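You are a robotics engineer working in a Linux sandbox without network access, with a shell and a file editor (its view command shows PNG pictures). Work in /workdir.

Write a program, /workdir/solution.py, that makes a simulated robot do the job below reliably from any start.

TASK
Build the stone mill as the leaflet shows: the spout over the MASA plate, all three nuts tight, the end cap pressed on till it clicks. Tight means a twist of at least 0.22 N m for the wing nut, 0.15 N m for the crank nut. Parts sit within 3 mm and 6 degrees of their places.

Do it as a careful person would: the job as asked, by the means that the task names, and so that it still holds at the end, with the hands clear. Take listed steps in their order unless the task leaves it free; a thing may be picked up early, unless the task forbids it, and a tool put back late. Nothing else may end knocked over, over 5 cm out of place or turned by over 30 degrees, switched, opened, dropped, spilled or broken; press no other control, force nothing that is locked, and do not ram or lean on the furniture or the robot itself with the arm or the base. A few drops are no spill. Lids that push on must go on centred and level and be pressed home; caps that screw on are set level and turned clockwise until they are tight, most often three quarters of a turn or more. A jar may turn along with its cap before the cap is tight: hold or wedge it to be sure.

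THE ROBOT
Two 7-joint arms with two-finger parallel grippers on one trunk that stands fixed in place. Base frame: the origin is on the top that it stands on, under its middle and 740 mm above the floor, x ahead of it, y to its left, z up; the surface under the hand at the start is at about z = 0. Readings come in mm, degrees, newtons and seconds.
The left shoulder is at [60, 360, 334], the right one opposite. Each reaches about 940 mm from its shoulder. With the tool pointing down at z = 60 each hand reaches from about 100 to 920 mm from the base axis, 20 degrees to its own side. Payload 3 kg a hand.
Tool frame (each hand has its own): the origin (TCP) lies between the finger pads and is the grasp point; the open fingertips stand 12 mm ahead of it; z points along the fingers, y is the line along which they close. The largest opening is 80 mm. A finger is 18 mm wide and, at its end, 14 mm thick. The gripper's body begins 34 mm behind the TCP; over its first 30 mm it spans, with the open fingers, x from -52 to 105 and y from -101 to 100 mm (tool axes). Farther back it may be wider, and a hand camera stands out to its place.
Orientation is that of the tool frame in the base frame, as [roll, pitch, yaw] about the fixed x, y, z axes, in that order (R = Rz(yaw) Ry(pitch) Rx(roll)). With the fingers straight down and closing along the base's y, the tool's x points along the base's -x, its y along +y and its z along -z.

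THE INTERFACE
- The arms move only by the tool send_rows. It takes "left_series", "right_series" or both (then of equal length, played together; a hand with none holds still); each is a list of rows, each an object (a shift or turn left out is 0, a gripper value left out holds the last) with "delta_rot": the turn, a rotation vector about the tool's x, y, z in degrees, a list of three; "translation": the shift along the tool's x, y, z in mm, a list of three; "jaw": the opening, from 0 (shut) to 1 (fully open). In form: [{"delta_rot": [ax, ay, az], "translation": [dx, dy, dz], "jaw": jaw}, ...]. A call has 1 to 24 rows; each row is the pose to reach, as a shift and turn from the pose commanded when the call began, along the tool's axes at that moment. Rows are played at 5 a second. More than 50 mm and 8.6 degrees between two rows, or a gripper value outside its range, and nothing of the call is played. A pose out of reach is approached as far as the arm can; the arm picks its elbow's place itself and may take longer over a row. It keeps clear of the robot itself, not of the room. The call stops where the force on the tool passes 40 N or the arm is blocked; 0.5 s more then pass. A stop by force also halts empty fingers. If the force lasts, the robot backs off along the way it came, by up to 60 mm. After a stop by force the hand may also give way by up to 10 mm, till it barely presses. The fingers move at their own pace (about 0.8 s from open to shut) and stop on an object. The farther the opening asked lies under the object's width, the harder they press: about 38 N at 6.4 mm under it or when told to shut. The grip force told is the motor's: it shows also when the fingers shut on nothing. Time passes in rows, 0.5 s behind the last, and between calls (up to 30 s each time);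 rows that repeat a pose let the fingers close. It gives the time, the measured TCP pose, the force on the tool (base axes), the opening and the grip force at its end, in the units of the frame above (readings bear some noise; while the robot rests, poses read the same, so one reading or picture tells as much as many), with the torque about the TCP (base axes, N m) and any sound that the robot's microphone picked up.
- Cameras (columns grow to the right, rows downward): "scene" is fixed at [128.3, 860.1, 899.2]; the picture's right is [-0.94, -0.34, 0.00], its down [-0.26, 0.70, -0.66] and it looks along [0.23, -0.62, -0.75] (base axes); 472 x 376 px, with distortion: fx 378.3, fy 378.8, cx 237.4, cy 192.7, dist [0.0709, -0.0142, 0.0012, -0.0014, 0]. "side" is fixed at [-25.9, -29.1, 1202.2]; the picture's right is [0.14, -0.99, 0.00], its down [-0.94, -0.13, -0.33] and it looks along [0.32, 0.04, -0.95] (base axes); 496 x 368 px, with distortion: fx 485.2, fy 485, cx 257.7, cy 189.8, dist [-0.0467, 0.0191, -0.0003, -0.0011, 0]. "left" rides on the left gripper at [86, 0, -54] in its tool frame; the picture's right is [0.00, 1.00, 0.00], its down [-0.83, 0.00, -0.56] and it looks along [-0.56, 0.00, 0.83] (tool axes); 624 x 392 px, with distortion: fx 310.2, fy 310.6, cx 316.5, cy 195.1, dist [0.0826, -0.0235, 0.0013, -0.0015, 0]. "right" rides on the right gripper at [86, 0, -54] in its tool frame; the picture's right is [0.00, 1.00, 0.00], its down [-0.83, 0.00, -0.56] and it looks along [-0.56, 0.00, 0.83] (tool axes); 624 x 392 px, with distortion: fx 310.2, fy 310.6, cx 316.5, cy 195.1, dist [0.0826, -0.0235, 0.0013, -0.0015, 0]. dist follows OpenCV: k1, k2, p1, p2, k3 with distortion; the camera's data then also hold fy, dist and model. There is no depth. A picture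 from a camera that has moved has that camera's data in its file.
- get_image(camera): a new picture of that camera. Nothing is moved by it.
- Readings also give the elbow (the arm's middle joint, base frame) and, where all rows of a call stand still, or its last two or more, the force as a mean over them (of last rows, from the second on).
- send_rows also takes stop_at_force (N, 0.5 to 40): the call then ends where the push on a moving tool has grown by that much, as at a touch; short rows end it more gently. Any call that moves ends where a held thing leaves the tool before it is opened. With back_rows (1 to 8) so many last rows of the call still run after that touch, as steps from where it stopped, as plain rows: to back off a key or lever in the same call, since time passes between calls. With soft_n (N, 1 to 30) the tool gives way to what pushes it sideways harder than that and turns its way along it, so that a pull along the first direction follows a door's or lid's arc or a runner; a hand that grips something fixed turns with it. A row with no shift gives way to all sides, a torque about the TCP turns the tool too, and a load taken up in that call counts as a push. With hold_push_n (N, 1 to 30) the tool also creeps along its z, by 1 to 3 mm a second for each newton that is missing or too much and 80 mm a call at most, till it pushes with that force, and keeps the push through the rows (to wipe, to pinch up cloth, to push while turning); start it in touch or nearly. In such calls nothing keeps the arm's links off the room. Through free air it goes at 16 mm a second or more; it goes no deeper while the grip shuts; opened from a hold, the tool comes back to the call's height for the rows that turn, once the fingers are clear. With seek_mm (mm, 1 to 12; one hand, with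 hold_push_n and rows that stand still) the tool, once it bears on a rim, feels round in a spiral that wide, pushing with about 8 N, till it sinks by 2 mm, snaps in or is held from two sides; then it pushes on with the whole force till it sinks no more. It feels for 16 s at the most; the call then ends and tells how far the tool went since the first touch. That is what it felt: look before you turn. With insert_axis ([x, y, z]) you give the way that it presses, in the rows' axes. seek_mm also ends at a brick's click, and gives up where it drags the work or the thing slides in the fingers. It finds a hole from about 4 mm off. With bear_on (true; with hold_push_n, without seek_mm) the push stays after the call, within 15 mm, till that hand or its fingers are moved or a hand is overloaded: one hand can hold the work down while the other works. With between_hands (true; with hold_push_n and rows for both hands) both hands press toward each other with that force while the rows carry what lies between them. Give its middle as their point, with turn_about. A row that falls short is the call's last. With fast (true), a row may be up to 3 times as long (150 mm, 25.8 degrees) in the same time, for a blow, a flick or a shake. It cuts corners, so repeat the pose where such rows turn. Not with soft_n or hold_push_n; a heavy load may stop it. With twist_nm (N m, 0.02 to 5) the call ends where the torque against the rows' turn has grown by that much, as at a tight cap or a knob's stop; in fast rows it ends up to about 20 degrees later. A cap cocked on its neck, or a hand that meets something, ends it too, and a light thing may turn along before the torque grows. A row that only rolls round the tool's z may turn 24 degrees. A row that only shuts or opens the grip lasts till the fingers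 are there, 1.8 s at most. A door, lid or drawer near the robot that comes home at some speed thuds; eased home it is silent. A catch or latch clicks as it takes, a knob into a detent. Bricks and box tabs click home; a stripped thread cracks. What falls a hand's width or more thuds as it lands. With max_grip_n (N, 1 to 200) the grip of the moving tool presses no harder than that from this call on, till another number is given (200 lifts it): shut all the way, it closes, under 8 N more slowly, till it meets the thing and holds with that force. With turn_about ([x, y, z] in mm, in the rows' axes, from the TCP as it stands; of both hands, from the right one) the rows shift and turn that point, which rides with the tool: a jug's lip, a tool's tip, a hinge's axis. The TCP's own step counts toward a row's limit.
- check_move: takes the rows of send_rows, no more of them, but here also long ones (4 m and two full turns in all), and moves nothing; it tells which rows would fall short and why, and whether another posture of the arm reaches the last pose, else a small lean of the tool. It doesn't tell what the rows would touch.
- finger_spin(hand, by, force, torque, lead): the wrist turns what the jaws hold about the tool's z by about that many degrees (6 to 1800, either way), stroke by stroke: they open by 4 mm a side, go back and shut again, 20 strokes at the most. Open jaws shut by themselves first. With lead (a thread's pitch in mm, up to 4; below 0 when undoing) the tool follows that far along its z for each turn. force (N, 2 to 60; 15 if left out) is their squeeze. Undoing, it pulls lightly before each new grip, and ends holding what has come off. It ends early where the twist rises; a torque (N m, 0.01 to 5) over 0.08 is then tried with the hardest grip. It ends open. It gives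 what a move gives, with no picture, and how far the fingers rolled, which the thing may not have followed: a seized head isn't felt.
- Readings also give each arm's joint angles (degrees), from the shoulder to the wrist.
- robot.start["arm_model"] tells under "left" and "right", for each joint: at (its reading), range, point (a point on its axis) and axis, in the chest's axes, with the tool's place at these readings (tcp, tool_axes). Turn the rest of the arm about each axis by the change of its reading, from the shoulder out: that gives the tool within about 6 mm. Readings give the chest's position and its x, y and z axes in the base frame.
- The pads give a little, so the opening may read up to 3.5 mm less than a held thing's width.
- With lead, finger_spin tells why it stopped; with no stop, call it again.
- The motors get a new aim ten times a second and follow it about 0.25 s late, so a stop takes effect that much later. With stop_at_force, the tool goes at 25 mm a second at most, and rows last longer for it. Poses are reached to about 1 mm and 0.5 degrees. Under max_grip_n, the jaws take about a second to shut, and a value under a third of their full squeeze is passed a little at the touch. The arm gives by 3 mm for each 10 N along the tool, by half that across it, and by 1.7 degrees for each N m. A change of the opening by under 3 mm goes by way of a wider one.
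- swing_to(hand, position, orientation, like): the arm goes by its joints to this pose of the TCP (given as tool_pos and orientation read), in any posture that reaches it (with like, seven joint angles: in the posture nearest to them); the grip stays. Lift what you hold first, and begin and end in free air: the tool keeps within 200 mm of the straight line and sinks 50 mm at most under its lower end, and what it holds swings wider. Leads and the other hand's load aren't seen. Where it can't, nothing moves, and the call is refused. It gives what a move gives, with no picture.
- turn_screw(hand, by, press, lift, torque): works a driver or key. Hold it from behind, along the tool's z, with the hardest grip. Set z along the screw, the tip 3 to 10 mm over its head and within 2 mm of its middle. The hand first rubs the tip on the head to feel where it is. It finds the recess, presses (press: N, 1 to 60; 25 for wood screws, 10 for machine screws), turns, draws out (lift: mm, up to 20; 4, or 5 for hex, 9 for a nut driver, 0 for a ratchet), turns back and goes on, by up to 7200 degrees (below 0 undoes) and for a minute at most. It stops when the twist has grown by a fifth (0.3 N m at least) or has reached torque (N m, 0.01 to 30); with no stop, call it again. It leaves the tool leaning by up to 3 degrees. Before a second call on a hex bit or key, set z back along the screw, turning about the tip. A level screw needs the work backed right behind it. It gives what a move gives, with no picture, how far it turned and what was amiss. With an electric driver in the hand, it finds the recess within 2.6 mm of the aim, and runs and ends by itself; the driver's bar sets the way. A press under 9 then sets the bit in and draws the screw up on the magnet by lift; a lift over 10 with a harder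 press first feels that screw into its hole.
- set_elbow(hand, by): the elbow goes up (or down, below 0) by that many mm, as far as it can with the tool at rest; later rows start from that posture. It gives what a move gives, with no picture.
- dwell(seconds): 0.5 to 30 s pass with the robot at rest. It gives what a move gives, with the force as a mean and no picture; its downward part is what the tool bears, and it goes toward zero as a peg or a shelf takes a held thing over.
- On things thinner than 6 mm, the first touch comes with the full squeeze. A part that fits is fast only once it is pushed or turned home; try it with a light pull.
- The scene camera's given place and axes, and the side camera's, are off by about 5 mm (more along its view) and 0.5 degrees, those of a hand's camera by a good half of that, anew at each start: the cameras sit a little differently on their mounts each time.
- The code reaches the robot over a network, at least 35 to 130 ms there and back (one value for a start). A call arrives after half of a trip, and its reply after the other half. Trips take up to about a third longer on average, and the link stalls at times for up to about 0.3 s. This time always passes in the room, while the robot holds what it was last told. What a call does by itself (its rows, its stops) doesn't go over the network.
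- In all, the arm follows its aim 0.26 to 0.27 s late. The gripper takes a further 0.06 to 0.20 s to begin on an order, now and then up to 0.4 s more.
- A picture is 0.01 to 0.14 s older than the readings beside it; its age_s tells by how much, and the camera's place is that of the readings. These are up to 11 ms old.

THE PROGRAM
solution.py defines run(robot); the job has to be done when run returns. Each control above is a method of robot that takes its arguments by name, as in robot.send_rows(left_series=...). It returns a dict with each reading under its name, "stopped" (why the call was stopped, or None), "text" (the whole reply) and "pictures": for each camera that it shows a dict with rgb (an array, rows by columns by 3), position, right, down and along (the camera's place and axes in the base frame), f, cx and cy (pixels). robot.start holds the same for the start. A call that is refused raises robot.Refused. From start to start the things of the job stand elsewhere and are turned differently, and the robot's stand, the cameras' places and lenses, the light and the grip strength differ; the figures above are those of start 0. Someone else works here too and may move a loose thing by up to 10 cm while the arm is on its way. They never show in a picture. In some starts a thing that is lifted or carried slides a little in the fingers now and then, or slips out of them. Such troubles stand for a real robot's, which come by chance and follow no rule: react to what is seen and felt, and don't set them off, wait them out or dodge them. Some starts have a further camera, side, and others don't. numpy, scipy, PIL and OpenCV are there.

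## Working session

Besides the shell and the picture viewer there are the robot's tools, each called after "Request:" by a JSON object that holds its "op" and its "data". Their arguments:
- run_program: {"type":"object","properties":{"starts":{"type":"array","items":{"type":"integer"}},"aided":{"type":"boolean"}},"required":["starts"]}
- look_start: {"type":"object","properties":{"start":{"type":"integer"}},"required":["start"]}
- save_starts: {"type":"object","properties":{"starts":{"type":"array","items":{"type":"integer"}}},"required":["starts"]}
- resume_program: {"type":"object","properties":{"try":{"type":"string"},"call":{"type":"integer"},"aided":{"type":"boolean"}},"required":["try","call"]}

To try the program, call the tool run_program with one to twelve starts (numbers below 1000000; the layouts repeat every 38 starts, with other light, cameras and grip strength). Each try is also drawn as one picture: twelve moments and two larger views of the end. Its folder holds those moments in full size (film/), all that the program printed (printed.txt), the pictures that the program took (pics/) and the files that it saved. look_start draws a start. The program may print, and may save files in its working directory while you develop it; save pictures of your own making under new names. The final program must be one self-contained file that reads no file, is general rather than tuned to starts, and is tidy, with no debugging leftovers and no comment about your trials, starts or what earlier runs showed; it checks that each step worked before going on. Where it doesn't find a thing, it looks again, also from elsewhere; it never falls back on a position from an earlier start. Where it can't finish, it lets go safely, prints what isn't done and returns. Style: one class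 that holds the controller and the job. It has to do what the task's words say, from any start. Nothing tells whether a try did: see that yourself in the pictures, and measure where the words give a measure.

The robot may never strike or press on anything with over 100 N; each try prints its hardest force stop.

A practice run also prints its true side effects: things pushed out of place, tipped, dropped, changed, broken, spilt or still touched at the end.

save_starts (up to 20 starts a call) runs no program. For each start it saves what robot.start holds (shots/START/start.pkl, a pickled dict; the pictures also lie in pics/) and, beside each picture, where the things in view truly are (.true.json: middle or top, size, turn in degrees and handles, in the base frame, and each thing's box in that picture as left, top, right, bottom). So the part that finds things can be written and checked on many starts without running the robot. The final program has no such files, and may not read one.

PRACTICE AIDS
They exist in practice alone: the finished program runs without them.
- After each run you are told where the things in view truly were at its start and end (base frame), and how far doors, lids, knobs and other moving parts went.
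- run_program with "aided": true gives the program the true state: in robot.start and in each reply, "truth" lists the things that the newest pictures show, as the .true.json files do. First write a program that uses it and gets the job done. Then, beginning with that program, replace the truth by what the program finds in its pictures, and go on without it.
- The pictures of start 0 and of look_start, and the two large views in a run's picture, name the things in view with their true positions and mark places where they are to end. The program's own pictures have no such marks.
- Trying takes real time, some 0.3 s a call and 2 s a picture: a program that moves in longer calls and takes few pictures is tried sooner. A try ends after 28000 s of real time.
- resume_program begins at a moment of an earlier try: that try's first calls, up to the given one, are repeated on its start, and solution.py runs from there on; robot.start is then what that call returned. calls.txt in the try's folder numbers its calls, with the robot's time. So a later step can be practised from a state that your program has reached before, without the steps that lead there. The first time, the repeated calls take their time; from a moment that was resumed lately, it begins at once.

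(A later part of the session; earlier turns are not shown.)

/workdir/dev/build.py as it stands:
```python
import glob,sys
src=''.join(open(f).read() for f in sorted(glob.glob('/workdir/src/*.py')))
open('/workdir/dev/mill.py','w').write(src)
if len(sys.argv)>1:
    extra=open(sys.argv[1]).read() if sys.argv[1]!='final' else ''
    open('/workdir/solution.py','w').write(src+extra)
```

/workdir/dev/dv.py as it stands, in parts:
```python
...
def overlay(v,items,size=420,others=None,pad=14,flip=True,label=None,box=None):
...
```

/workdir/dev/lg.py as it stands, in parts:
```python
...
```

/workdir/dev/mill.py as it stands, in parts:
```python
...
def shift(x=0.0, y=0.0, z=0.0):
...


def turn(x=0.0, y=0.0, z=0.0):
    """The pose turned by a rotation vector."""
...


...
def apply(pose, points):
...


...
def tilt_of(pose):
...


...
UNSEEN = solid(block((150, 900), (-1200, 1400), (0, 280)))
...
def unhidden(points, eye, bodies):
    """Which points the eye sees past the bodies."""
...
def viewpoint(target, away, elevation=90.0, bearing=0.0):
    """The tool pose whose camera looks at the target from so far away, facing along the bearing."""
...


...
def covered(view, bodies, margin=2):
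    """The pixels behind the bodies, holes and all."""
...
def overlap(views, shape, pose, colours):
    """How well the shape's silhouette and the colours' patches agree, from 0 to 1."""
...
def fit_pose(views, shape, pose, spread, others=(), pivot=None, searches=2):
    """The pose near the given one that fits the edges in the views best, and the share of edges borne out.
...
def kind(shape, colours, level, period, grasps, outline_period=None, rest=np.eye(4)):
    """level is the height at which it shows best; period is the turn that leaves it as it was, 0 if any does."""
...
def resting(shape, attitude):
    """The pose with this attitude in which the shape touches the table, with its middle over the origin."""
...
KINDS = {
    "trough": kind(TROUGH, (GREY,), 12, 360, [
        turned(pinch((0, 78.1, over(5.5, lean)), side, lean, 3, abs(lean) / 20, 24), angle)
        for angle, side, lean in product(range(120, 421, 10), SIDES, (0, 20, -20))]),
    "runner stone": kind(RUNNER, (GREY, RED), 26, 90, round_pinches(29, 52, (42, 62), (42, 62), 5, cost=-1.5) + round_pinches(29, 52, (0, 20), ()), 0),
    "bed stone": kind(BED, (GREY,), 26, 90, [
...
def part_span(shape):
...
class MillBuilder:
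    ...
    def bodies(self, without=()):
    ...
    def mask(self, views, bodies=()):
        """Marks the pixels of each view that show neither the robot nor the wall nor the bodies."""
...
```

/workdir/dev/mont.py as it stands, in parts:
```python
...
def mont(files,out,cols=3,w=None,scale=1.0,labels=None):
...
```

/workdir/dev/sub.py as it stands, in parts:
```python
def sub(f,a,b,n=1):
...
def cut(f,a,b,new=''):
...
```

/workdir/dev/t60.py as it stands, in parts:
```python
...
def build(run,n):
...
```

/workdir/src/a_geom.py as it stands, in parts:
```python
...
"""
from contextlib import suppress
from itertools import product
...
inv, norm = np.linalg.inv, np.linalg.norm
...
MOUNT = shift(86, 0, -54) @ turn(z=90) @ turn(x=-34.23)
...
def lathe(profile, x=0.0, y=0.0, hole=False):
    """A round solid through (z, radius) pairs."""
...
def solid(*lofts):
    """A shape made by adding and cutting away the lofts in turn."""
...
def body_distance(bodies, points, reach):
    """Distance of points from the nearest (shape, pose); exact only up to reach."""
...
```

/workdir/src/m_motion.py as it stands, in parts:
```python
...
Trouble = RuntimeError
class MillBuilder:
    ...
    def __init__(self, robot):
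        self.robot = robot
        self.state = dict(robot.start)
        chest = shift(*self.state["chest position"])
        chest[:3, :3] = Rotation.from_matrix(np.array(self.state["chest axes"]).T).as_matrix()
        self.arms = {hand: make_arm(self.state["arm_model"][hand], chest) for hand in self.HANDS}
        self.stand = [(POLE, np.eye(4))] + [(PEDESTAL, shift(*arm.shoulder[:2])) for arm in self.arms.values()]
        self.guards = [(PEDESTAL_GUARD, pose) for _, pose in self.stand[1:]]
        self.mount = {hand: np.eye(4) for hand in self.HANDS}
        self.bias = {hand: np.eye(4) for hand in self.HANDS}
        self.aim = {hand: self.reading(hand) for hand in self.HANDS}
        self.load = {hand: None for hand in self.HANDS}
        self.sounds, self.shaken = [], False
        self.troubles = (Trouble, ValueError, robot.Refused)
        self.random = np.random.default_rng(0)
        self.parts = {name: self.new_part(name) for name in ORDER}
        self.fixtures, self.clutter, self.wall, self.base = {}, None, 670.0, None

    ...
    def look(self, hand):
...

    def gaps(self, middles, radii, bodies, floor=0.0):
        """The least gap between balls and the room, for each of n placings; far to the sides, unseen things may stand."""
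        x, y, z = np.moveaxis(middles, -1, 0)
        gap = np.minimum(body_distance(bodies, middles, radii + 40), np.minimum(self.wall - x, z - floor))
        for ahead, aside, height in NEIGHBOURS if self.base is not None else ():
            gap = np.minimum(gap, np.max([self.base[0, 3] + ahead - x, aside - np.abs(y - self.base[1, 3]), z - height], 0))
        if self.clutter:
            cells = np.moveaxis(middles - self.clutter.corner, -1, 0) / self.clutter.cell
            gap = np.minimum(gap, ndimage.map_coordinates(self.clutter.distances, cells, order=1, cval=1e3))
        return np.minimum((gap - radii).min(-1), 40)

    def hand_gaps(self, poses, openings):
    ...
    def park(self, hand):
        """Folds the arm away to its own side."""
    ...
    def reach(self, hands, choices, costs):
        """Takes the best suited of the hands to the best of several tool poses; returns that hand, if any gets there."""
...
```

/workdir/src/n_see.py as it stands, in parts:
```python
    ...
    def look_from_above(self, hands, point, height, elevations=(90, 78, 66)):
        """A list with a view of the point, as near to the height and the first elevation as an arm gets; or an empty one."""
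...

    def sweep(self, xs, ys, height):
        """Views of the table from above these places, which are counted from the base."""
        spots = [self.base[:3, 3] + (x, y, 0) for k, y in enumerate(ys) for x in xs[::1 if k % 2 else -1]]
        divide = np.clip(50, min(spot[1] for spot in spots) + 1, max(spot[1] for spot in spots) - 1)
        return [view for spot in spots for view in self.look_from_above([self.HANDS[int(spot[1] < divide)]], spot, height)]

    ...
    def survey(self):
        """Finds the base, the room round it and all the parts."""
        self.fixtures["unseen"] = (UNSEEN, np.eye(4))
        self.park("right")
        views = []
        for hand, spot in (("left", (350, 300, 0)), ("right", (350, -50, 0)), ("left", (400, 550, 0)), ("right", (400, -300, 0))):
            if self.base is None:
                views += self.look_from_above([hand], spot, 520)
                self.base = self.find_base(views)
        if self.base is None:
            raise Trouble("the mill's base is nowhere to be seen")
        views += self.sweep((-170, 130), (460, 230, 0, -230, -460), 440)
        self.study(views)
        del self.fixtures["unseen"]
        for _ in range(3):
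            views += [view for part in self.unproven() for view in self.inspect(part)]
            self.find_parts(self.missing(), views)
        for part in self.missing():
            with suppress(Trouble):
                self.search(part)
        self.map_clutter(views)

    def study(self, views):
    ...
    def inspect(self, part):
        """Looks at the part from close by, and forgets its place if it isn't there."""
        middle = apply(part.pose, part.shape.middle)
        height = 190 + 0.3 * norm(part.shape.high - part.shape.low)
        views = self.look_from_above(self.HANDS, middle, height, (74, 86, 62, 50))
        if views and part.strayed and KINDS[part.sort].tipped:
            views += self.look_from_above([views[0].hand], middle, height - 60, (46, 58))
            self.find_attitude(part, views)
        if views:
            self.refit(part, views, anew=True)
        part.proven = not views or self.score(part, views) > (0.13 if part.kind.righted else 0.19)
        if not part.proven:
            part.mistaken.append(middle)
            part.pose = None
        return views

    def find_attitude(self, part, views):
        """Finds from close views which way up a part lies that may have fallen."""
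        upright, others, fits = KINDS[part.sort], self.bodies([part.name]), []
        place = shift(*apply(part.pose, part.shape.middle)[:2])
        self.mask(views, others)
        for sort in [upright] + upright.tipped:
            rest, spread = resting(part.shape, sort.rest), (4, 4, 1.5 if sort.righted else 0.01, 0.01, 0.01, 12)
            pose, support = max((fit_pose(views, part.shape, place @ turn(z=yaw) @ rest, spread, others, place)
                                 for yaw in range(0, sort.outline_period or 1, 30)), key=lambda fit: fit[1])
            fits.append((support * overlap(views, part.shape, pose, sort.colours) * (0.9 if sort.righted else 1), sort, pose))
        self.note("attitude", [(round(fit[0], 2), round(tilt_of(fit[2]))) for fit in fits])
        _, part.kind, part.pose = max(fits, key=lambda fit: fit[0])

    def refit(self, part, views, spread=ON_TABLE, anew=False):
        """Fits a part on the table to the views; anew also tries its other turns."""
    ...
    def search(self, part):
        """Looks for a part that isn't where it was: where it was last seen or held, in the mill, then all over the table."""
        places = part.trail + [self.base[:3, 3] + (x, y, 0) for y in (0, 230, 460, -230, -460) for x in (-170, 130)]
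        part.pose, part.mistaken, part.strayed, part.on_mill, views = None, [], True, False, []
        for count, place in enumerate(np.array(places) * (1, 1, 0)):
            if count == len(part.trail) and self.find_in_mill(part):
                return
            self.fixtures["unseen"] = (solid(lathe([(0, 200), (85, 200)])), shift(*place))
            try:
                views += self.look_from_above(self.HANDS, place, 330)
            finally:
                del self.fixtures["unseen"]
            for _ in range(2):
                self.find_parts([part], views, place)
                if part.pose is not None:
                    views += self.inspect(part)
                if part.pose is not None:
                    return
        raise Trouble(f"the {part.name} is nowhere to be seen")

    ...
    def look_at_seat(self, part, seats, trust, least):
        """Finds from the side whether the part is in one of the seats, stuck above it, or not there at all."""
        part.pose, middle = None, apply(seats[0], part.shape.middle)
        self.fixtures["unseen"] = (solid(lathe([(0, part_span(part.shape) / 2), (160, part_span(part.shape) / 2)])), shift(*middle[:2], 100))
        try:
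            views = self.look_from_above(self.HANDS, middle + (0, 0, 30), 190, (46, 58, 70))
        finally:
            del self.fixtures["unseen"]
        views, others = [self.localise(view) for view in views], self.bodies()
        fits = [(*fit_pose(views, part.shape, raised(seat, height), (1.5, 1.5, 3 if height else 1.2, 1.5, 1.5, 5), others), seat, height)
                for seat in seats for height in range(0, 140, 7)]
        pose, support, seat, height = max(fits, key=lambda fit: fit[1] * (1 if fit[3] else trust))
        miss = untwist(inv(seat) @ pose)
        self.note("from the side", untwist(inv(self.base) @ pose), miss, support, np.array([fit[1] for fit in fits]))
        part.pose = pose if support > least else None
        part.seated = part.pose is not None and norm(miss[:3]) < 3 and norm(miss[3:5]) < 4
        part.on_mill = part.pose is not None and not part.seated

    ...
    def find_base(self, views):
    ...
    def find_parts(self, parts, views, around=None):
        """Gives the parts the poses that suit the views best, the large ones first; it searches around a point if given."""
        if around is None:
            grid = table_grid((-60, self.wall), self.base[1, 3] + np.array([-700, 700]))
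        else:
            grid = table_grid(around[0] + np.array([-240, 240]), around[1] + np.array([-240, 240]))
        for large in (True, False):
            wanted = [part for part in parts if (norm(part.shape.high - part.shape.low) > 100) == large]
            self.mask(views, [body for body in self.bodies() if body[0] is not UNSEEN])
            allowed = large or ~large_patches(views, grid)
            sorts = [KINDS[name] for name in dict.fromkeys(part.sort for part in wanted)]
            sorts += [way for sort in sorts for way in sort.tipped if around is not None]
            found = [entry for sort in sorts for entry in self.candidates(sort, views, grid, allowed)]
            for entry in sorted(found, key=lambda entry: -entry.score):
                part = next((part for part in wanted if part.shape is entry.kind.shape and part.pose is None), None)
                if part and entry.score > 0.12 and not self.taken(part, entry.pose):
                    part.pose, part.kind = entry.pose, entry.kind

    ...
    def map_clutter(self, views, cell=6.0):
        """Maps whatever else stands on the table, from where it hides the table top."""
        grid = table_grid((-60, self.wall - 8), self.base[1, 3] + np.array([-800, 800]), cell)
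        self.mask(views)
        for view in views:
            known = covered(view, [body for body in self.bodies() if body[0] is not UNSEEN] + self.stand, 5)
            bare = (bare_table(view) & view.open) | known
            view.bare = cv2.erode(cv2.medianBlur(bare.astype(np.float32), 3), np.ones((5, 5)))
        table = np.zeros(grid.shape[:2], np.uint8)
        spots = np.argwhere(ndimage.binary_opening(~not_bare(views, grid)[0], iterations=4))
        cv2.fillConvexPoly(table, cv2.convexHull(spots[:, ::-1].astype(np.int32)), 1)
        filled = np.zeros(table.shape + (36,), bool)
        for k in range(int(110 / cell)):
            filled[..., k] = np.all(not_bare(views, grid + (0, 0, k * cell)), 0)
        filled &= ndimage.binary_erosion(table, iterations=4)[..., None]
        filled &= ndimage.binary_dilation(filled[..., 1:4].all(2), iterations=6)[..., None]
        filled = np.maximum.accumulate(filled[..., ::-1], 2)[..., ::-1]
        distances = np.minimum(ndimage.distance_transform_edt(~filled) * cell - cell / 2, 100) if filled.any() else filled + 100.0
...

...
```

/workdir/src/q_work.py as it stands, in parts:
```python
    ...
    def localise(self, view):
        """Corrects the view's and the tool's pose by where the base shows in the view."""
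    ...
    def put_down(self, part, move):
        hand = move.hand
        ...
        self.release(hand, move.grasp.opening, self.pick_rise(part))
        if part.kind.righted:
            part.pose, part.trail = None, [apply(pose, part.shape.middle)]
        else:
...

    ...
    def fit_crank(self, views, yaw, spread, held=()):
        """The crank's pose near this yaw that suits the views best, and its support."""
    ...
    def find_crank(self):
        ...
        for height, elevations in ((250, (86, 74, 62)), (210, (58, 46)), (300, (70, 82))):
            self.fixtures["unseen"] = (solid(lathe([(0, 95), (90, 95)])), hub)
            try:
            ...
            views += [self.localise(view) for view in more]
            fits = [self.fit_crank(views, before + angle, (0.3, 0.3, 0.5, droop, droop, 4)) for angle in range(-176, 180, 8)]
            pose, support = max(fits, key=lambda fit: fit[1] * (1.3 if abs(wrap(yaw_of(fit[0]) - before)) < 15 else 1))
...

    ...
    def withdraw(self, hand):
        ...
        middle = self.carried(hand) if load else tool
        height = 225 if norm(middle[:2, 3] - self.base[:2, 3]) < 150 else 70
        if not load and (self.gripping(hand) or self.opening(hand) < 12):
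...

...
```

```bash
cd /workdir/dev; export OMP_NUM_THREADS=1 OPENBLAS_NUM_THREADS=1; ls ../runs/032_start41 | grep cranknut | head -60 | tr '\n' ' '; python3 lg.py 032_start41 "PART crank nut" "PART grip" | grep -v "^ felt [1-9]\|drift\|swings" | sed -n '150,200p' | cut -c1-160
```

```text
v059_cranknut-look_from_above.pkl v1003_cranknut-look_from_above.pkl v1008_cranknut-come_down.pkl v1013_cranknut-come_down.pkl v1114_cranknut-look_from_above.pkl v1118_cranknut-come_down.pkl v1123_cranknut-come_down.pkl v1224_cranknut-look_from_above.pkl v1228_cranknut-come_down.pkl v1233_cranknut-come_down.pkl v1334_cranknut-look_from_above.pkl v1338_cranknut-come_down.pkl v1343_cranknut-come_down.pkl v585_cranknut-come_down.pkl v587_cranknut-come_down.pkl v590_cranknut-pick.pkl v602_cranknut-look_from_above.pkl v604_cranknut-look_from_above.pkl v606_cranknut-look_from_above.pkl v613_cranknut-look_from_above.pkl v620_cranknut-come_down.pkl v622_cranknut-come_down.pkl v625_cranknut-pick.pkl v632_cranknut-carry.pkl v640_cranknut-look_from_above.pkl v642_cranknut-look_from_above.pkl v649_cranknut-look_from_above.pkl v658_cranknut-come_down.pkl v660_cranknut-come_down.pkl v663_cranknut-pick.pkl v672_cranknut-carry.pkl v679_cranknut-look_from_above.pkl v681_cranknut-look_from_above.pkl v684_cranknut-look_from_above.pkl v688_cranknut-come_down.pkl v690_cranknut-come_down.pkl v693_cranknut-pick.pkl v700_cranknut-look_from_above.pkl v703_cranknut-look_from_above.pkl v711_cranknut-look_from_above.pkl v719_cranknut-come_down.pkl v721_cranknut-come_down.pkl v724_cranknut-pick.pkl v727_cranknut-carry.pkl v731_cranknut-put_down.pkl v736_cranknut-come_down.pkl v738_cranknut-come_down.pkl v741_cranknut-pick.pkl v747_cranknut-carry.pkl v749_cranknut-seat.pkl v755_cranknut-feel_in.pkl v760_cranknut-feel_in.pkl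 v765_cranknut-feel_in.pkl v769_cranknut-feel_in.pkl v774_cranknut-feel_in.pkl v782_cranknut-carry.pkl v786_cranknut-put_down.pkl v789_cranknut-come_down.pkl v791_cranknut-come_down.pkl v794_cranknut-pick.pkl  [0.  0.  0.  1. ]]) 'pick_joints': array([38.4 -44.8 -44.6 162.2 -35.5 58.5 -65.9]) 'fork': namespace(pose=array([[-0.5 0.  0.9 -75.5],
 [0.  1.  0.  0. ],
 [-0.9 0.  -0.5 30. ],
 [0.  0.  0.  1. ]]) width=7.6 opening=35.6 offset=0.0 cost=0.0 exact=True) 'fork_joints': array([-1.9 53.1 67.8 124.4 6.2 -15.1 -63.2]) 'cost': np.float64(5.96
 confirm [-2.86 -0.57 0.0 0.0 -0.0 0.0] 0.02
 confirm [0.57 -0.56 -0.44 0.0 0.0 -0.01] 0.05
 stroke 51.89 52.1 0.15 [0.06 0.01 186.35] [0.03 0.03 0.01] [1.1 0.2 3.6] 24.3 None
 stroke 104.19 104.2 0.15 [0.07 -0.03 186.06] [0.01 0.05 0.02] [0.3 -0.7 2.8] 25.0 None
 stroke 104.19 104.5 0.15 [0.06 -0.07 185.77] [0.03 0.09 -0.01] [-0.1 -0.9 4.2] 24.9 None
 stroke 104.29 104.4 0.15 [0.08 -0.07 185.48] [0.02 0.02 0.02] [0.4 0.0 -0.3] 24.3 None
 stroke 103.99 104.3 0.15 [0.06 -0.13 185.19] [0.04 0.04 0.02] [-0.4 -1.1 3.6] 24.9 None
 stroke 104.59 105.2 0.15 [0.06 -0.17 184.9] [0.06 0.08 0.01] [-0.2 -0.8 2.6] 24.3 None
 stroke 104.49 104.7 0.15 [0.03 -0.18 184.61] [0.01 -0.02 0.03] [-0.6 -0.3 0.2] 25.1 None
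 stroke 103.99 104.0 0.15 [-0.04 -0.22 184.32] [0.02 0.07 0.01] [-1.4 -0.8 2.4] 24.3 None
 stroke 104.29 104.8 0.15 [-0.05 -0.25 184.03] [0.04 0.05 -0.01] [-0.1 -0.5 3.2] 24.6 None
 stroke 104.49 104.9 0.15 [-0.11 -0.27 183.74] [0.05 0.07 -0.02] [-1.3 -0.5 3.5] 24.8 None
 stroke 104.19 104.4 0.15 [-0.11 -0.26 183.45] [-0.01 0.08 -0.02] [0.0 0.2 3.4] 24.7 None
 stroke 104.49 105.1 0.15 [-0.09 -0.27 183.16] [0.02 0.01 0.0] [0.4 -0.1 2.7] 24.9 None
 stroke 104.39 104.5 0.15 [-0.1 -0.32 182.87] [-0.02 0.04 -0.01] [-0.1 -1.1 4.3] 24.7 None
 stroke 104.19 104.5 0.15 [-0.12 -0.37 182.58] [-0.02 0.04 0.03] [-0.4 -1.0 4.3] 25.5 None
 stroke 104.39 104.6 0.15 [-0.13 -0.42 182.3] [-0.02 0.03 0.03] [-0.3 -1.0 3.8] 24.8 None
 stroke 104.29 104.5 0.15 [-0.29 -0.56 182.3] [0.01 0.02 0.0] [-3.2 -2.7 3.0] 25.3 None
 stroke 103.89 104.0 0.15 [-0.35 -0.57 182.3] [0.0 0.06 0.01] [-1.2 -0.2 3.3] 24.8 None
 stroke 104.39 104.5 0.15 [-0.44 -0.81 182.3] [-0.03 0.01 0.0] [-1.8 -4.8 3.1] 25.3 None
 stroke 103.89 104.0 0.15 [-0.47 -0.8 182.3] [0.02 0.02 -0.01] [-0.5 0.2 2.6] 25.2 None
 stroke 104.09 104.5 0.15 [-0.48 -0.81 182.3] [0.03 0.0 0.01] [-0.3 -0.2 2.9] 24.7 None
 stroke 104.39 104.2 0.15 [-0.66 -0.95 182.3] [-0.08 0.03 -0.02] [-3.6 -2.9 3.6] 25.4 None
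 stroke 103.99 104.5 0.15 [-0.66 -0.99 182.3] [0.0 0.02 -0.02] [0.0 -0.7 3.7] 24.8 None
 stroke 104.39 105.0 0.15 [-0.68 -1.03 182.3] [0.03 0.0 -0.01] [-0.3 -0.8 3.6] 25.1 None
 stroke 104.69 105.0 0.15 [-0.69 -1.09 182.3] [-0.02 0.09 0.05] [-0.3 -1.2 3.7] 24.7 None
 stroke 104.49 104.8 0.15 [-0.84 -1.25 182.3] [0.0 0.0 0.01] [-2.9 -3.2 4.3] 25.1 None
 stroke 104.29 104.9 0.15 [-0.79 -1.23 182.3] [0.0 0.06 0.02] [0.9 0.4 2.9] 24.8 None
 stroke 104.39 104.6 0.15 [-0.8 -1.28 182.3] [-0.03 0.06 -0.02] [-0.1 -1.0 4.8] 25.4 None
 stroke 104.09 104.1 0.15 [-0.8 -1.3 182.3] [0.0 0.04 0.01] [-0.1 -0.5 3.6] 24.9 None
 stroke 103.99 104.0 0.15 [-0.83 -1.34 182.3] [0.01 0.0 0.02] [-0.5 -0.7 2.5] 24.9 None
 stroke 104.29 104.7 0.15 [-0.86 -1.36 182.3] [-0.01 0.03 0.03] [-0.7 -0.4 3.2] 24.9 None
 stroke 104.59 105.2 0.15 [-0.82 -1.42 182.3] [0.0 0.02 0.04] [0.9 -1.3 2.8] 24.8 None
 stroke 104.39 104.9 0.15 [-0.83 -1.49 182.3] [0.02 0.04 -0.02] [-0.3 -1.3 3.7] 24.8 None
 stroke 104.39 104.7 0.15 [-0.82 -1.5 182.3] [0.01 0.01 -0.01] [0.2 -0.3 3.1] 24.6 None
 stroke 104.29 104.5 0.15 [-0.8 -1.57 182.3] [-0.03 -0.02 -0.05] [0.4 -1.3 3.6] 24.7 None
 stroke 104.39 104.7 0.15 [-0.82 -1.63 182.3] [-0.01 0.0 0.02] [-0.4 -1.3 3.7] 24.9 None
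 stroke 104.19 104.3 0.15 [-0.83 -1.59 182.3] [-0.04 0.04 0.04] [-0.1 0.9 3.3] 25.1 None
 stroke 103.99 104.2 0.15 [-0.77 -1.67 182.3] [-0.05 -0.06 0.0] [1.1 -1.6 4.0] 24.7 None
 stroke 104.29 104.6 0.15 [-0.78 -1.69 182.3] [0.01 -0.01 -0.02] [-0.1 -0.5 4.5] 25.1 None
 stroke 104.59 105.3 0.15 [-0.85 -1.76 182.3] [0.0 0.01 -0.02] [-1.5 -1.4 2.7] 24.9 None
 stroke 104.49 104.8 0.15 [-0.86 -1.78 182.3] [0.03 0.04 0.03] [-0.1 -0.4 3.4] 25.1 None
CHECKPOINT trouble9 1107
 TROUBLE the crank nut would not get tight
 crank [0.02 0.03 163.66 0.52 0.23 92.25] 90.34 92.24 0.56 [0.14 0.14 0.15 0.11 0.09 0.07 0.06 0.06 0.13 0.09 0.16 0.16 0.04 0.13 0.07 0.06 0.07 0.12 0.12 0.13 
 pair {'hand': 'left' 'helper': 'right' 'grasp': namespace(pose=array([[1. -0. -0. 0.],
 [-0. -1. 0. 0.],
```

```bash
cd /workdir/dev; export OMP_NUM_THREADS=1 OPENBLAS_NUM_THREADS=1; python3 ov.py 032_start41 "587:crank nut" "606:crank nut" "613:crank nut" "649:crank nut" "703:crank nut" "711:crank nut" "721:crank nut" "738:crank nut" "741:crank nut" "749:crank nut" "1008:crank nut" "1013:crank nut" s=330 c=4
```

```text
(no output)
```

View /workdir/v/a.png

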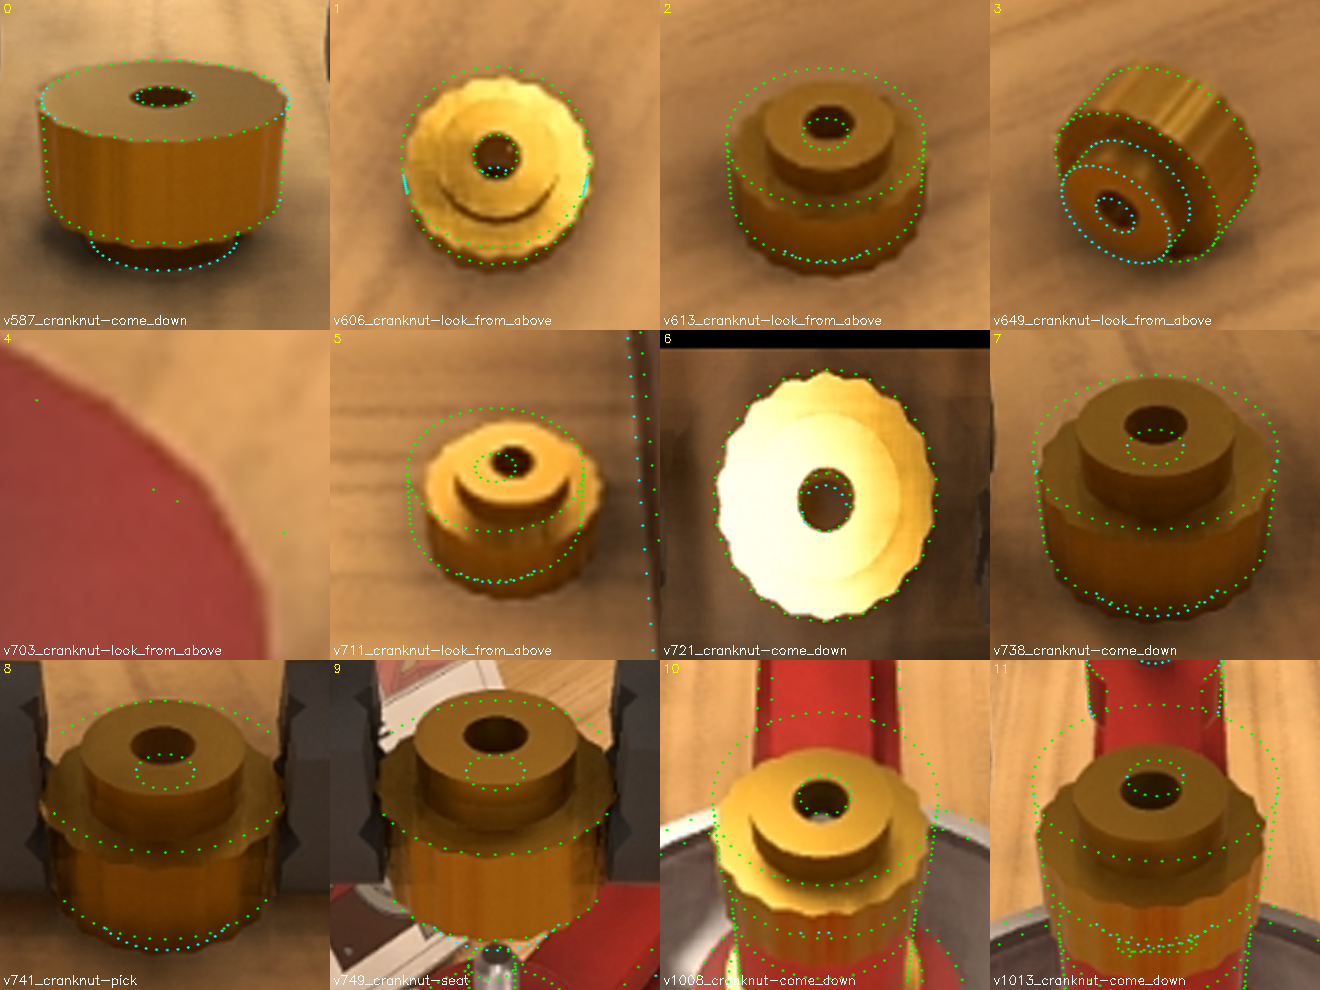

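```bash
cd /workdir/dev; export OMP_NUM_THREADS=1 OPENBLAS_NUM_THREADS=1; grep -n "#69[6-9]\|#70[0-9]\|#71[0-2]" ../runs/032_start41/log.txt | cut -c1-170; cat t54.py | head -30; grep -n "def overlap" -A22 ../src/e_find.py; grep -n "def overlay" -A22 dv.py
```

```text
1025:  #696 1257.0 swing l like[  32.8   25.7    2.6  120.2    2.1   71.5 -102.6] q[  35.    25.7    0.2  120.1    3.2   71.8 -103.3] -> [413.6, 99.1, 93.9] [-143.5, 9.9,
1028:  #697 1258.2 send_ l n1 [0. 0. 0.][0. 0. 0.]  -> [413.5, 99.1, 93.8] [-143.5, 10.0, 46.7] F[-0.1, -0.4, -0.3] M[0.03, 0.0, 0.0] o29.8 g0.1  
1029:  #698 1260.0 swing l like[ 44.8   9.7   1.7 129.2 -19.3  68.1 -68.9] q[ 43.7   9.6   2.8 129.3 -19.3  68.1 -68.7] -> [400.5, 77.0, 177.8] [-157.4, -21.4, 48.9] F[0.
1030:  #699 1261.3 swing l like[ 51.3  -0.9   2.8 135.2 -34.3  65.6 -45.9] q[ 48.3  -1.1   5.7 135.3 -34.1  65.5 -46.3] -> [387.8, 53.5, 237.6] [-179.9, -34.1, 59.7] F[-0
1031:  #700 look left crank nut-look_from_above
1032:  #701 1263.7 swing l like[ 25.8  -4.7   3.2 148.7 -14.7  45.8 -21.7] q[ 26.1  -4.9   2.7 149.  -14.7  45.5 -21.5] -> [423.2, 186.0, 176.3] [175.5, -13.0, 119.0] F[-
1033:  #702 1264.6 swing l like[ 24.9  -0.1   1.3 151.3 -14.2  45.1 -22.3] q[ 24.7  -0.1   1.5 151.2 -14.3  45.2 -22.4] -> [399.4, 216.2, 131.6] [180.0, -18.3, 119.9] F[0
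1034:  #703 look left crank nut-look_from_above
1035:  #704 1266.1 swing l like[ 27.9  -3.7   1.7 149.7 -12.5  46.9 -18.8] q[ 26.2  -3.9   3.3 149.8 -12.5  46.6 -18.8] -> [406.5, 186.9, 163.1] [177.3, -14.8, 122.4] F[-
1036:  #705 1267.1 swing l like[ 28.2 -12.6   2.  146.7 -10.2  58.5 -21.6] q[ 26.6 -12.9   3.6 146.9  -9.8  58.2 -21.9] -> [406.1, 186.7, 233.5] [177.4, -14.7, 122.4] F[-
1037:  #706 1268.8 swing l like[ 24.1 -10.7   2.9 144.9  -6.4  57.3 -57.7] q[ 24.1 -10.7   2.7 144.9  -6.5  57.4 -57.9] -> [424.5, 192.8, 231.5] [-172.7, -10.7, 90.5] F[0
1038:  #707 1270.3 swing l like[ 21.5  -8.5   2.2 143.   -3.1  56.3 -93.5] q[ 25.4  -8.5  -1.7 142.8  -3.7  56.6 -93. ] -> [442.5, 200.2, 229.3] [-168.8, -1.8, 60.8] F[0.
1039:  #708 1272.0 swing l like[  19.    -6.3    1.5  141.     0.3   55.4 -129.3] q[  21.1   -6.4   -0.7  141.1    0.    55.5 -129.2] -> [461.1, 211.0, 227.1] [-172.2, 6.
1040:  #709 1273.6 swing l like[  16.5   -4.1    0.8  139.1    3.6   54.5 -165.1] q[  21.1   -4.2   -3.9  139.     3.2   54.6 -164.8] -> [480.6, 222.2, 224.4] [-180.0, 9.
1041:  #710 1274.6 swing l like[  16.5    4.2    0.9  141.6    4.1   43.7 -165.8] q[  21.     4.2   -3.6  141.5    4.6   43.9 -166. ] -> [480.7, 222.4, 153.9] [-179.9, 9.
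1042:  #711 look left crank nut-look_from_above
1046:  #712 1277.3 send_ l n1 [0. 0. 0.][0. 0. 0.]  -> [480.6, 222.4, 153.6] [-179.9, 9.8, 0.1] F[-0.4, -0.1, -0.2] M[0.02, 0.04, 0.01] o37.0 g0.1  
from t51 import *
from t13 import world
class E(MillBuilder):
    def look_from_above(self,*a,**k):return [self.q.pop(0)] if self.q else []
    def note(self,*a):self.out.append(a[1:])
def groups():
    G=[]
    for s,n,t,g in cases():
        if 'wide' in g:G.append([s,t,g,[]])
        else:G[-1][3].append(g)
    return G
NAMES={n.replace(' ',''):n for n in ORDER}
def setup(s,t,g,near):
    b=world(s);b.__class__=E;b.out=[];v=loadv(g);name=NAMES[g.split('_')[-3].split('wide')[0]];b.base=v.base;b.fixtures['base']=(BASE,b.base)
    for n,(P,st) in v.world.items():b.parts[n].pose=P
    p=b.parts[name];p.pose=None;p.strayed=True
    if not near:
        n=int(g.split('/v')[-1][:3]);near=[f for f in sorted(glob.glob(f'/workdir/runs/027_start{s}/v*_{name.replace(" ","")}-come_down.pkl')) if int(f.split('/v')[-1][:3])>n][:1]
    b.q=[loadv(f) for f in near];return b,p,v
if __name__=='__main__':
    G=groups();k,m=int(sys.argv[1]),int(sys.argv[2]);ims=[]
    for s,t,g,near in G[k::m]:
        if len(sys.argv)>3 and t['tilt']<20 and not any(a in g for a in sys.argv[3:]):continue
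        b,p,v=setup(s,t,g,near);t0=time.time();c=np.array(t['centre'])
        if not b.q:continue
        b.find_parts([p],[v],on_level(v,[v.centre],0)[0]);t1=time.time()
        o=f"{s} {v.name[:22]:22} true{t['tilt']:4} "
        if p.pose is None:print(o,'NOT FOUND',flush=True);continue
        o+=f"wide: tilt{tilt_of(p.pose):4.0f} err{norm((apply(p.pose,p.shape.middle)-c)[:2]):5.1f} | "
        vs=b.inspect(p)
100:def overlap(views, shape, pose, colours):
101-    """How well the shape's silhouette and the colours' patches agree, from 0 to 1."""
102-    both, either = 0.0, 1e-6
103-    for view in views:
104-        corners = apply(inv(view.camera) @ pose, list(product(*zip(shape.low, shape.high))))
105-        spots = np.clip(project(view, corners), 0, view.rgb.shape[1::-1])
106-        low, high = spots.min(0) - 5, spots.max(0) + 5
107-        pixels = np.stack(np.meshgrid(*np.linspace(low, high, 36).T), -1).reshape(-1, 2)
108-        usable = in_picture(view, pixels) & (sample(view.open.astype(np.float32), pixels[None])[0] > 0.5)
109-        if usable.sum() < 100:
110-            continue
111-        inside = np.zeros(len(pixels), bool)
112-        inside[usable] = ~unhidden(on_level(view, pixels[usable], -1), view.camera[:3, 3], [(shape, pose)])
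113-        near = usable & ndimage.binary_dilation(inside.reshape(36, 36), iterations=5).ravel()
114-        if near.any():
115-            shares = share_of(sample(tints_of(view), pixels[near][None])[0], colours)
116-            both, either = both + np.minimum(shares, inside[near]).sum(), either + np.maximum(shares, inside[near]).sum()
117-    return both / (either + 20)
118-
119-
120-def fit_pose(views, shape, pose, spread, others=(), pivot=None, searches=2):
121-    """The pose near the given one that fits the edges in the views best, and the share of edges borne out.
122-
11:def overlay(v,items,size=420,others=None,pad=14,flip=True,label=None,box=None):
12-    pts=[];ws=[]
13-    for shape,pose in items:
14-        rel=inv(v.camera)@pose
15-        P,t,w=seen_edges(v,shape,rel,finger_bodies(v.tool,v.opening)+[o for o in items if o[1] is not pose]+(others or []))
16-        pts.append(project(v,apply(rel,P)));ws.append(w)
17-    allp=np.vstack(pts);ws=np.concatenate(ws)
18-    ref=pts[0] if len(pts[0]) else np.array([[0,0],[623,391]])
19-    if box is not None:ref=np.array(box)
20-    lo=ref.min(0)-pad;hi=ref.max(0)+pad;c=(lo+hi)/2;k=size/(hi-lo).max()
21-    s=-k if flip else k
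22-    M=np.array([[s,0,size/2-s*c[0]],[0,s,size/2-s*c[1]]])
23-    im=cv2.warpAffine(np.ascontiguousarray(v.rgb[:,:,::-1]),M,(size,size),flags=cv2.INTER_CUBIC)
24-    for p,w in zip(allp@M[:,:2].T+M[:,2],ws):
25-        cv2.circle(im,(int(p[0]*16),int(p[1]*16)),12,(0,255,0) if w>.55 else (255,255,0),-1,cv2.LINE_AA,4)
26-    if label:cv2.putText(im,label,(3,size-6),0,.42,(255,255,255),1)
27-    return im
28-def fitpose(vs,shape,pose,spread=(5,5,.3,.05,.05,8),reaches=(6,4,2.5,1.5)):
29-    for _ in range(2):
30-        S=[(v,*seen_edges(v,shape,inv(v.camera)@pose,finger_bodies(v.tool,v.opening))) for v in vs]
31-        P=lambda x:shift(*pose[:3,3]+x[:3])@turn(*x[3:6])@shift(*-pose[:3,3])@pose
32-        x,sup=fit_edges(S,lambda x:[inv(v.camera)@P(x) for v in vs],spread,reaches)
33-        pose=P(x);reaches=reaches[-2:]
```

```bash
cd /workdir/dev; export OMP_NUM_THREADS=1 OPENBLAS_NUM_THREADS=1; cat > t64.py <<'EOF'
from t60 import *
def att(b,part,views,place):
    upright,others,fits=KINDS[part.sort],b.bodies([part.name]),[]
    b.mask(views,others)
    for sort in [upright]+upright.tipped:
        rest,spread=resting(part.shape,sort.rest),(4,4,1.5 if sort.righted else .01,.01,.01,12)
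        pose,sup=max((fit_pose(views,part.shape,place@turn(z=yaw)@rest,spread,others,place) for yaw in range(0,sort.outline_period or 1,30)),key=lambda f:f[1])
        fits.append((pose,[fit_pose([v],part.shape,pose,np.full(6,.01),others,searches=0)[1] for v in views],[fit_pose([v],part.shape,pose,(2,2,.5,.3,.3,1),others)[1] for v in views],overlap(views,part.shape,pose,sort.colours)))
    return fits
if __name__=='__main__':
  ims=[]
  for ns in ((703,711),(606,613),(719,721),(736,738)):
    b,v=build('032_start41',ns[1]);vs=[V('032_start41',n) for n in ns];p=b.parts['crank nut']
    for pose,s,s2,o in att(b,p,vs,shift(*apply(p.pose,p.shape.middle)[:2])):
        print(ns,round(tilt_of(pose)),pose[:3,3],np.round(s,2),np.round(s2,2),round(o,2))
        if ns[0]==703:ims+=[overlay(v,[(p.shape,pose)],300) for v in vs]
  mont(ims,'/workdir/v/a.png',6)
EOF
python3 t64.py
```

```text
(703, 711) 0 [399.69 224.26  -0.  ] [0.   0.69] [0.  0.7] 0.84
(703, 711) 90 [391.24 224.19  12.38] [0.   0.61] [0.   0.61] 0.84
(703, 711) 180 [395.15 224.41  16.32] [0.   0.75] [0.   0.75] 0.82
(606, 613) 0 [369.81 145.77   0.  ] [0.63 0.32] [0.65 0.52] 0.79
(606, 613) 90 [377.   141.91  12.87] [0.29 0.34] [0.3  0.33] 0.62
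(606, 613) 180 [370.65 145.    17.3 ] [0.72 0.6 ] [0.76 0.69] 0.9
(719, 721) 0 [395.75 223.98  -0.  ] [0.68 0.31] [0.71 0.32] 0.91
(719, 721) 90 [384.64 217.59  12.87] [0.27 0.22] [0.3  0.22] 0.67
(719, 721) 180 [395.91 223.75  16.41] [0.59 0.49] [0.59 0.5 ] 0.87
(736, 738) 0 [411.49 107.34  -0.  ] [0.43 0.23] [0.44 0.36] 0.9
(736, 738) 90 [410.98 100.69  12.87] [0.23 0.27] [0.26 0.27] 0.83
(736, 738) 180 [410.82 104.68  16.77] [0.65 0.57] [0.65 0.57] 0.92
```

View /workdir/v/a.png

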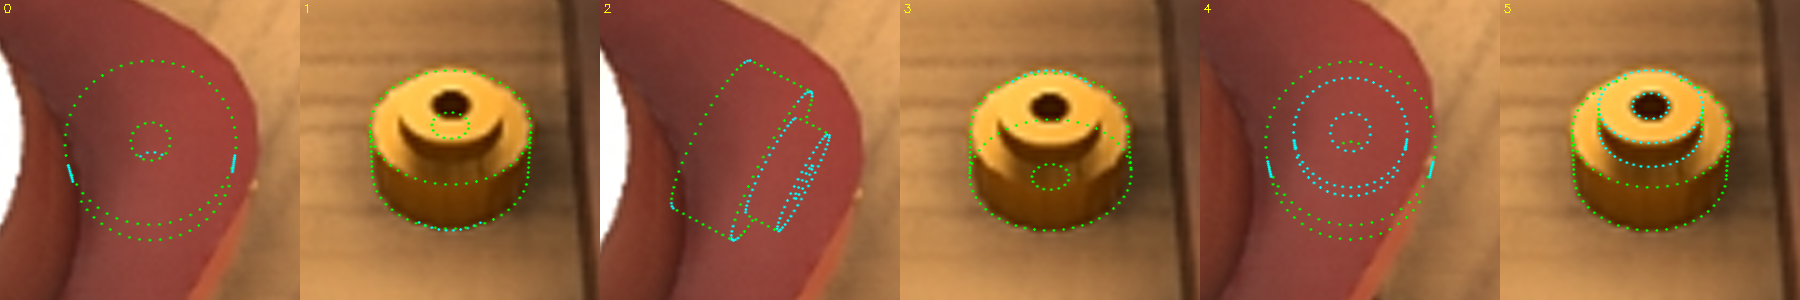

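```bash
cd /workdir; export OMP_NUM_THREADS=1 OPENBLAS_NUM_THREADS=1; head -22 src/a_geom.py; grep -n "unseen\|UNSEEN" src/*.py dev/hook_base.py | cut -c1-170; cat > /tmp/e5.py <<'EOF'
import sys; sys.path.insert(0,'dev')
from sub import *
sub('a_geom.py','from contextlib import suppress','from contextlib import contextmanager, suppress')
sub('m_motion.py','self.fixtures, self.clutter, self.wall, self.base = {}, None, 670.0, None','self.fixtures, self.unseen, self.clutter, self.wall, self.base = {}, [], None, 670.0, None')
sub('m_motion.py','''    def gaps(self, middles, radii, bodies, floor=0.0):
        """The least gap between balls and the room, for each of n placings; far to the sides, unseen things may stand."""
''','''    @contextmanager
    def avoiding(self, shape, pose):
        """Keeps the arms out of a space in which something unseen may stand."""
        self.unseen = [(shape, pose)]
        try:
            yield
        finally:
            self.unseen = []

    def gaps(self, middles, radii, bodies, floor=0.0):
        """The least gap between balls and the room, for each of n placings; being in unseen space counts as a small gap."""
''')
sub('m_motion.py','''        return np.minimum((gap - radii).min(-1), 40)
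''','''        doubt = body_distance(self.unseen, middles, radii + 40) - radii
        return np.minimum(np.minimum(gap - radii, np.maximum(doubt, 7.6 + doubt / 20)).min(-1), 40)
''')
cut('n_see.py','''    def look_from_above(''','''    def sweep(''','''    def look_from_above(self, hands, point, height, elevations=(90, 78, 66), screens=()):
        """A list with a clear view of the point, as near to the height and the first elevation as an arm gets; or an empty one."""
        ways = np.array(list(product((1, 1.3), elevations, range(0, 360, 30))))
        poses = np.array([viewpoint(point, far * height / np.sin(np.radians(steep)), steep, bearing) for far, steep, bearing in ways])
        spots = np.array([(0, 0, 3), (15, 0, 3), (-15, 0, 3), (0, 15, 3), (0, -15, 3)], float) + point
        screens = self.stand + list(screens or self.fixtures.values())
        clear = np.array([unhidden(spots, (pose @ MOUNT)[:3, 3], screens).mean() for pose in poses])
        hand = self.reach(hands, poses, 3 * ways[:, 0] + np.abs(elevations[0] - ways[:, 1]) / 12 + 20 * (1 - clear))
        return [self.look(hand)] if hand else []

''')
cut('n_see.py','''        self.fixtures["unseen"] = (UNSEEN, np.eye(4))''','''        for _ in range(3):
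            views += [view for part''','''        views = []
        with self.avoiding(UNSEEN, np.eye(4)):
            self.park("right")
            for hand, spot in (("left", (350, 300, 0)), ("right", (350, -50, 0)), ("left", (400, 550, 0)), ("right", (400, -300, 0))):
                if self.base is None:
                    views += self.look_from_above([hand], spot, 520)
                    self.base = self.find_base(views)
            if self.base is None:
                raise Trouble("the mill's base is nowhere to be seen")
            views += self.sweep((-170, 130), (460, 230, 0, -230, -460), 440)
        self.study(views)
''')
cut('n_see.py','''        middle = apply(part.pose, part.shape.middle)
        height = 190''','''        if views:
            self.refit(part, views, anew=True)''','''        middle, others = apply(part.pose, part.shape.middle), self.bodies([part.name])
        height = 190 + 0.3 * norm(part.shape.high - part.shape.low)
        views = self.look_from_above(self.HANDS, middle, height, (74, 86, 62, 50), others)
        for elevations in ((46, 58), (64, 38), (34, 52)) if views and part.strayed and KINDS[part.sort].tipped else ():
            views += self.look_from_above(self.HANDS, middle, height - 60, elevations, others)
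            if self.find_attitude(part, views):
                break
''')
sub('n_see.py','"""Finds from close views which way up a part lies that may have fallen."""','"""Finds from close views which way up a part lies that may have fallen; tells if that is beyond doubt."""')
sub('n_see.py','''        _, part.kind, part.pose = max(fits, key=lambda fit: fit[0])
''','''        (best, part.kind, part.pose), (second, _, _) = sorted(fits, key=lambda fit: -fit[0])[:2]
        return best > 1.3 * second
''')
cut('n_see.py','''            self.fixtures["unseen"] = (solid(lathe([(0, 200)''','''            for _ in range(2):
                self.find_parts([part]''','''            with self.avoiding(solid(lathe([(0, 200), (85, 200)])), shift(*place)):
                views += self.look_from_above(self.HANDS, place, 330, screens=self.bodies())
''')
cut('n_see.py','''        self.fixtures["unseen"] = (solid(lathe([(0, part_span''','''        views, others = [self.localise(view) for view in views]''','''        with self.avoiding(solid(lathe([(z, part_span(part.shape) / 2) for z in (100, 260)])), shift(*middle[:2])):
            views = self.look_from_above(self.HANDS, middle + (0, 0, 30), 190, (46, 58, 70))
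''')
sub('n_see.py','self.mask(views, [body for body in self.bodies() if body[0] is not UNSEEN])','self.mask(views, self.bodies())')
sub('n_see.py','covered(view, [body for body in self.bodies() if body[0] is not UNSEEN] + self.stand, 5)','covered(view, self.bodies() + self.stand, 5)')
cut('q_work.py','''            self.fixtures["unseen"] = (solid(lathe([(0, 95)''','''            fits = [self.fit_crank(views, before''','''            with self.avoiding(solid(lathe([(0, 95), (90, 95)])), hub):
                views += [self.localise(view) for view in self.look_from_above(self.HANDS, hub[:3, 3], height, elevations)]
''')
sub('q_work.py','''        if part.kind.righted:
            part.pose, part.trail = None''','''        if part.strayed and KINDS[part.sort].tipped:
            part.pose, part.trail = None''')
sub('q_work.py','height = 225 if norm(middle[:2, 3] - self.base[:2, 3]) < 150 else 70','height = 255 if norm(middle[:2, 3] - self.base[:2, 3]) < 150 else 110')
EOF
python3 /tmp/e5.py; python3 dev/build.py; grep -n "unseen\|UNSEEN" src/*.py | cut -c1-150; grep -n "def unhidden" -A25 src/*.py
```

```text
"""Builds the stone mill of the leaflet with two arms and their hand cameras.

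Lengths are in mm, angles in degrees, poses are 4x4 matrices in the base frame.
A part's own frame has z along its hole and its origin in its underside.
"""
from contextlib import suppress
from itertools import product
from types import SimpleNamespace as Record

import cv2
import numpy as np
from scipy import ndimage
from scipy.sparse.csgraph import dijkstra
from scipy.spatial.transform import Rotation

inv, norm = np.linalg.inv, np.linalg.norm


# ---------------------------------------------------------------- poses

def shift(x=0.0, y=0.0, z=0.0):
    pose = np.eye(4)
src/b_parts.py:56:UNSEEN = solid(block((150, 900), (-1200, 1400), (0, 280)))
src/m_motion.py:133:        """The least gap between balls and the room, for each of n placings; far to the sides, unseen things may stand."""
src/n_see.py:8:        screens = self.stand + [body for body in self.fixtures.values() if body[0] is not UNSEEN]
src/n_see.py:28:        self.fixtures["unseen"] = (UNSEEN, np.eye(4))
src/n_see.py:39:        del self.fixtures["unseen"]
src/n_see.py:117:            self.fixtures["unseen"] = (solid(lathe([(0, 200), (85, 200)])), shift(*place))
src/n_see.py:121:                del self.fixtures["unseen"]
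src/n_see.py:145:        self.fixtures["unseen"] = (solid(lathe([(0, part_span(part.shape) / 2), (160, part_span(part.shape) / 2)])), shift(*middle[:2], 100))
src/n_see.py:149:            del self.fixtures["unseen"]
src/n_see.py:250:            self.mask(views, [body for body in self.bodies() if body[0] is not UNSEEN])
src/n_see.py:276:            known = covered(view, [body for body in self.bodies() if body[0] is not UNSEEN] + self.stand, 5)
src/q_work.py:178:            self.fixtures["unseen"] = (solid(lathe([(0, 95), (90, 95)])), hub)
src/q_work.py:182:                del self.fixtures["unseen"]
dev/hook_base.py:64:    if not ts:return f'{part.name}:unseen'
src/b_parts.py:56:UNSEEN = solid(block((150, 900), (-1200, 1400), (0, 280)))
src/m_motion.py:27:        self.fixtures, self.unseen, self.clutter, self.wall, self.base = {}, [], None, 670.0, None
src/m_motion.py:134:        """Keeps the arms out of a space in which something unseen may stand."""
src/m_motion.py:135:        self.unseen = [(shape, pose)]
src/m_motion.py:139:            self.unseen = []
src/m_motion.py:142:        """The least gap between balls and the room, for each of n placings; being in unseen space counts as a small gap."""
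src/m_motion.py:150:        doubt = body_distance(self.unseen, middles, radii + 40) - radii
src/n_see.py:29:        with self.avoiding(UNSEEN, np.eye(4)):
src/d_vision.py:139:def unhidden(points, eye, bodies):
src/d_vision.py-140-    """Which points the eye sees past the bodies."""
src/d_vision.py-141-    rays, ranges = unit(eye - points), norm(eye - points, axis=1)
src/d_vision.py-142-    clear = np.ones(len(points), bool)
src/d_vision.py-143-    for shape, pose in bodies:
src/d_vision.py-144-        origin, ray = (points - pose[:3, 3]) @ pose[:3, :3], rays @ pose[:3, :3]
src/d_vision.py-145-        ends = (np.array([shape.low, shape.high])[:, None] - origin) / np.where(np.abs(ray) < 1e-9, 1e-9, ray)
src/d_vision.py-146-        gone, last = np.maximum(ends.min(0).max(1), 0.6), np.minimum(ends.max(0).min(1), ranges)
src/d_vision.py-147-        for _ in range(40):
src/d_vision.py-148-            going = np.flatnonzero(clear & (gone < last))
src/d_vision.py-149-            if not len(going):
src/d_vision.py-150-                break
src/d_vision.py-151-            gap = distance(shape, origin[going] + gone[going, None] * ray[going])
src/d_vision.py-152-            clear[going[gap < 0]] = False
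src/d_vision.py-153-            gone[going] += np.maximum(gap, 1.2)
src/d_vision.py-154-    return clear
src/d_vision.py-155-
src/d_vision.py-156-
src/d_vision.py-157-def seen_edges(view, shape, seen_as, others=()):
src/d_vision.py-158-    """Points, tangents and weights of the edges that show of a shape at this pose in the camera's frame."""
src/d_vision.py-159-    eye = inv(seen_as)[:3, 3]
src/d_vision.py-160-    points, tangents, normals, inner = creases(shape)
src/d_vision.py-161-    facing = (normals * unit(eye - points)[:, None]).sum(-1) > 0.03
src/d_vision.py-162-    sharpness = np.clip((np.abs(inner - 180) - 25) / 65, 0, 1)
src/d_vision.py-163-    weights = np.where(inner < 180, np.where(facing.all(1), 0.7 * sharpness, facing.any(1)),
src/d_vision.py-164-                       0.3 * sharpness * facing.all(1))
```

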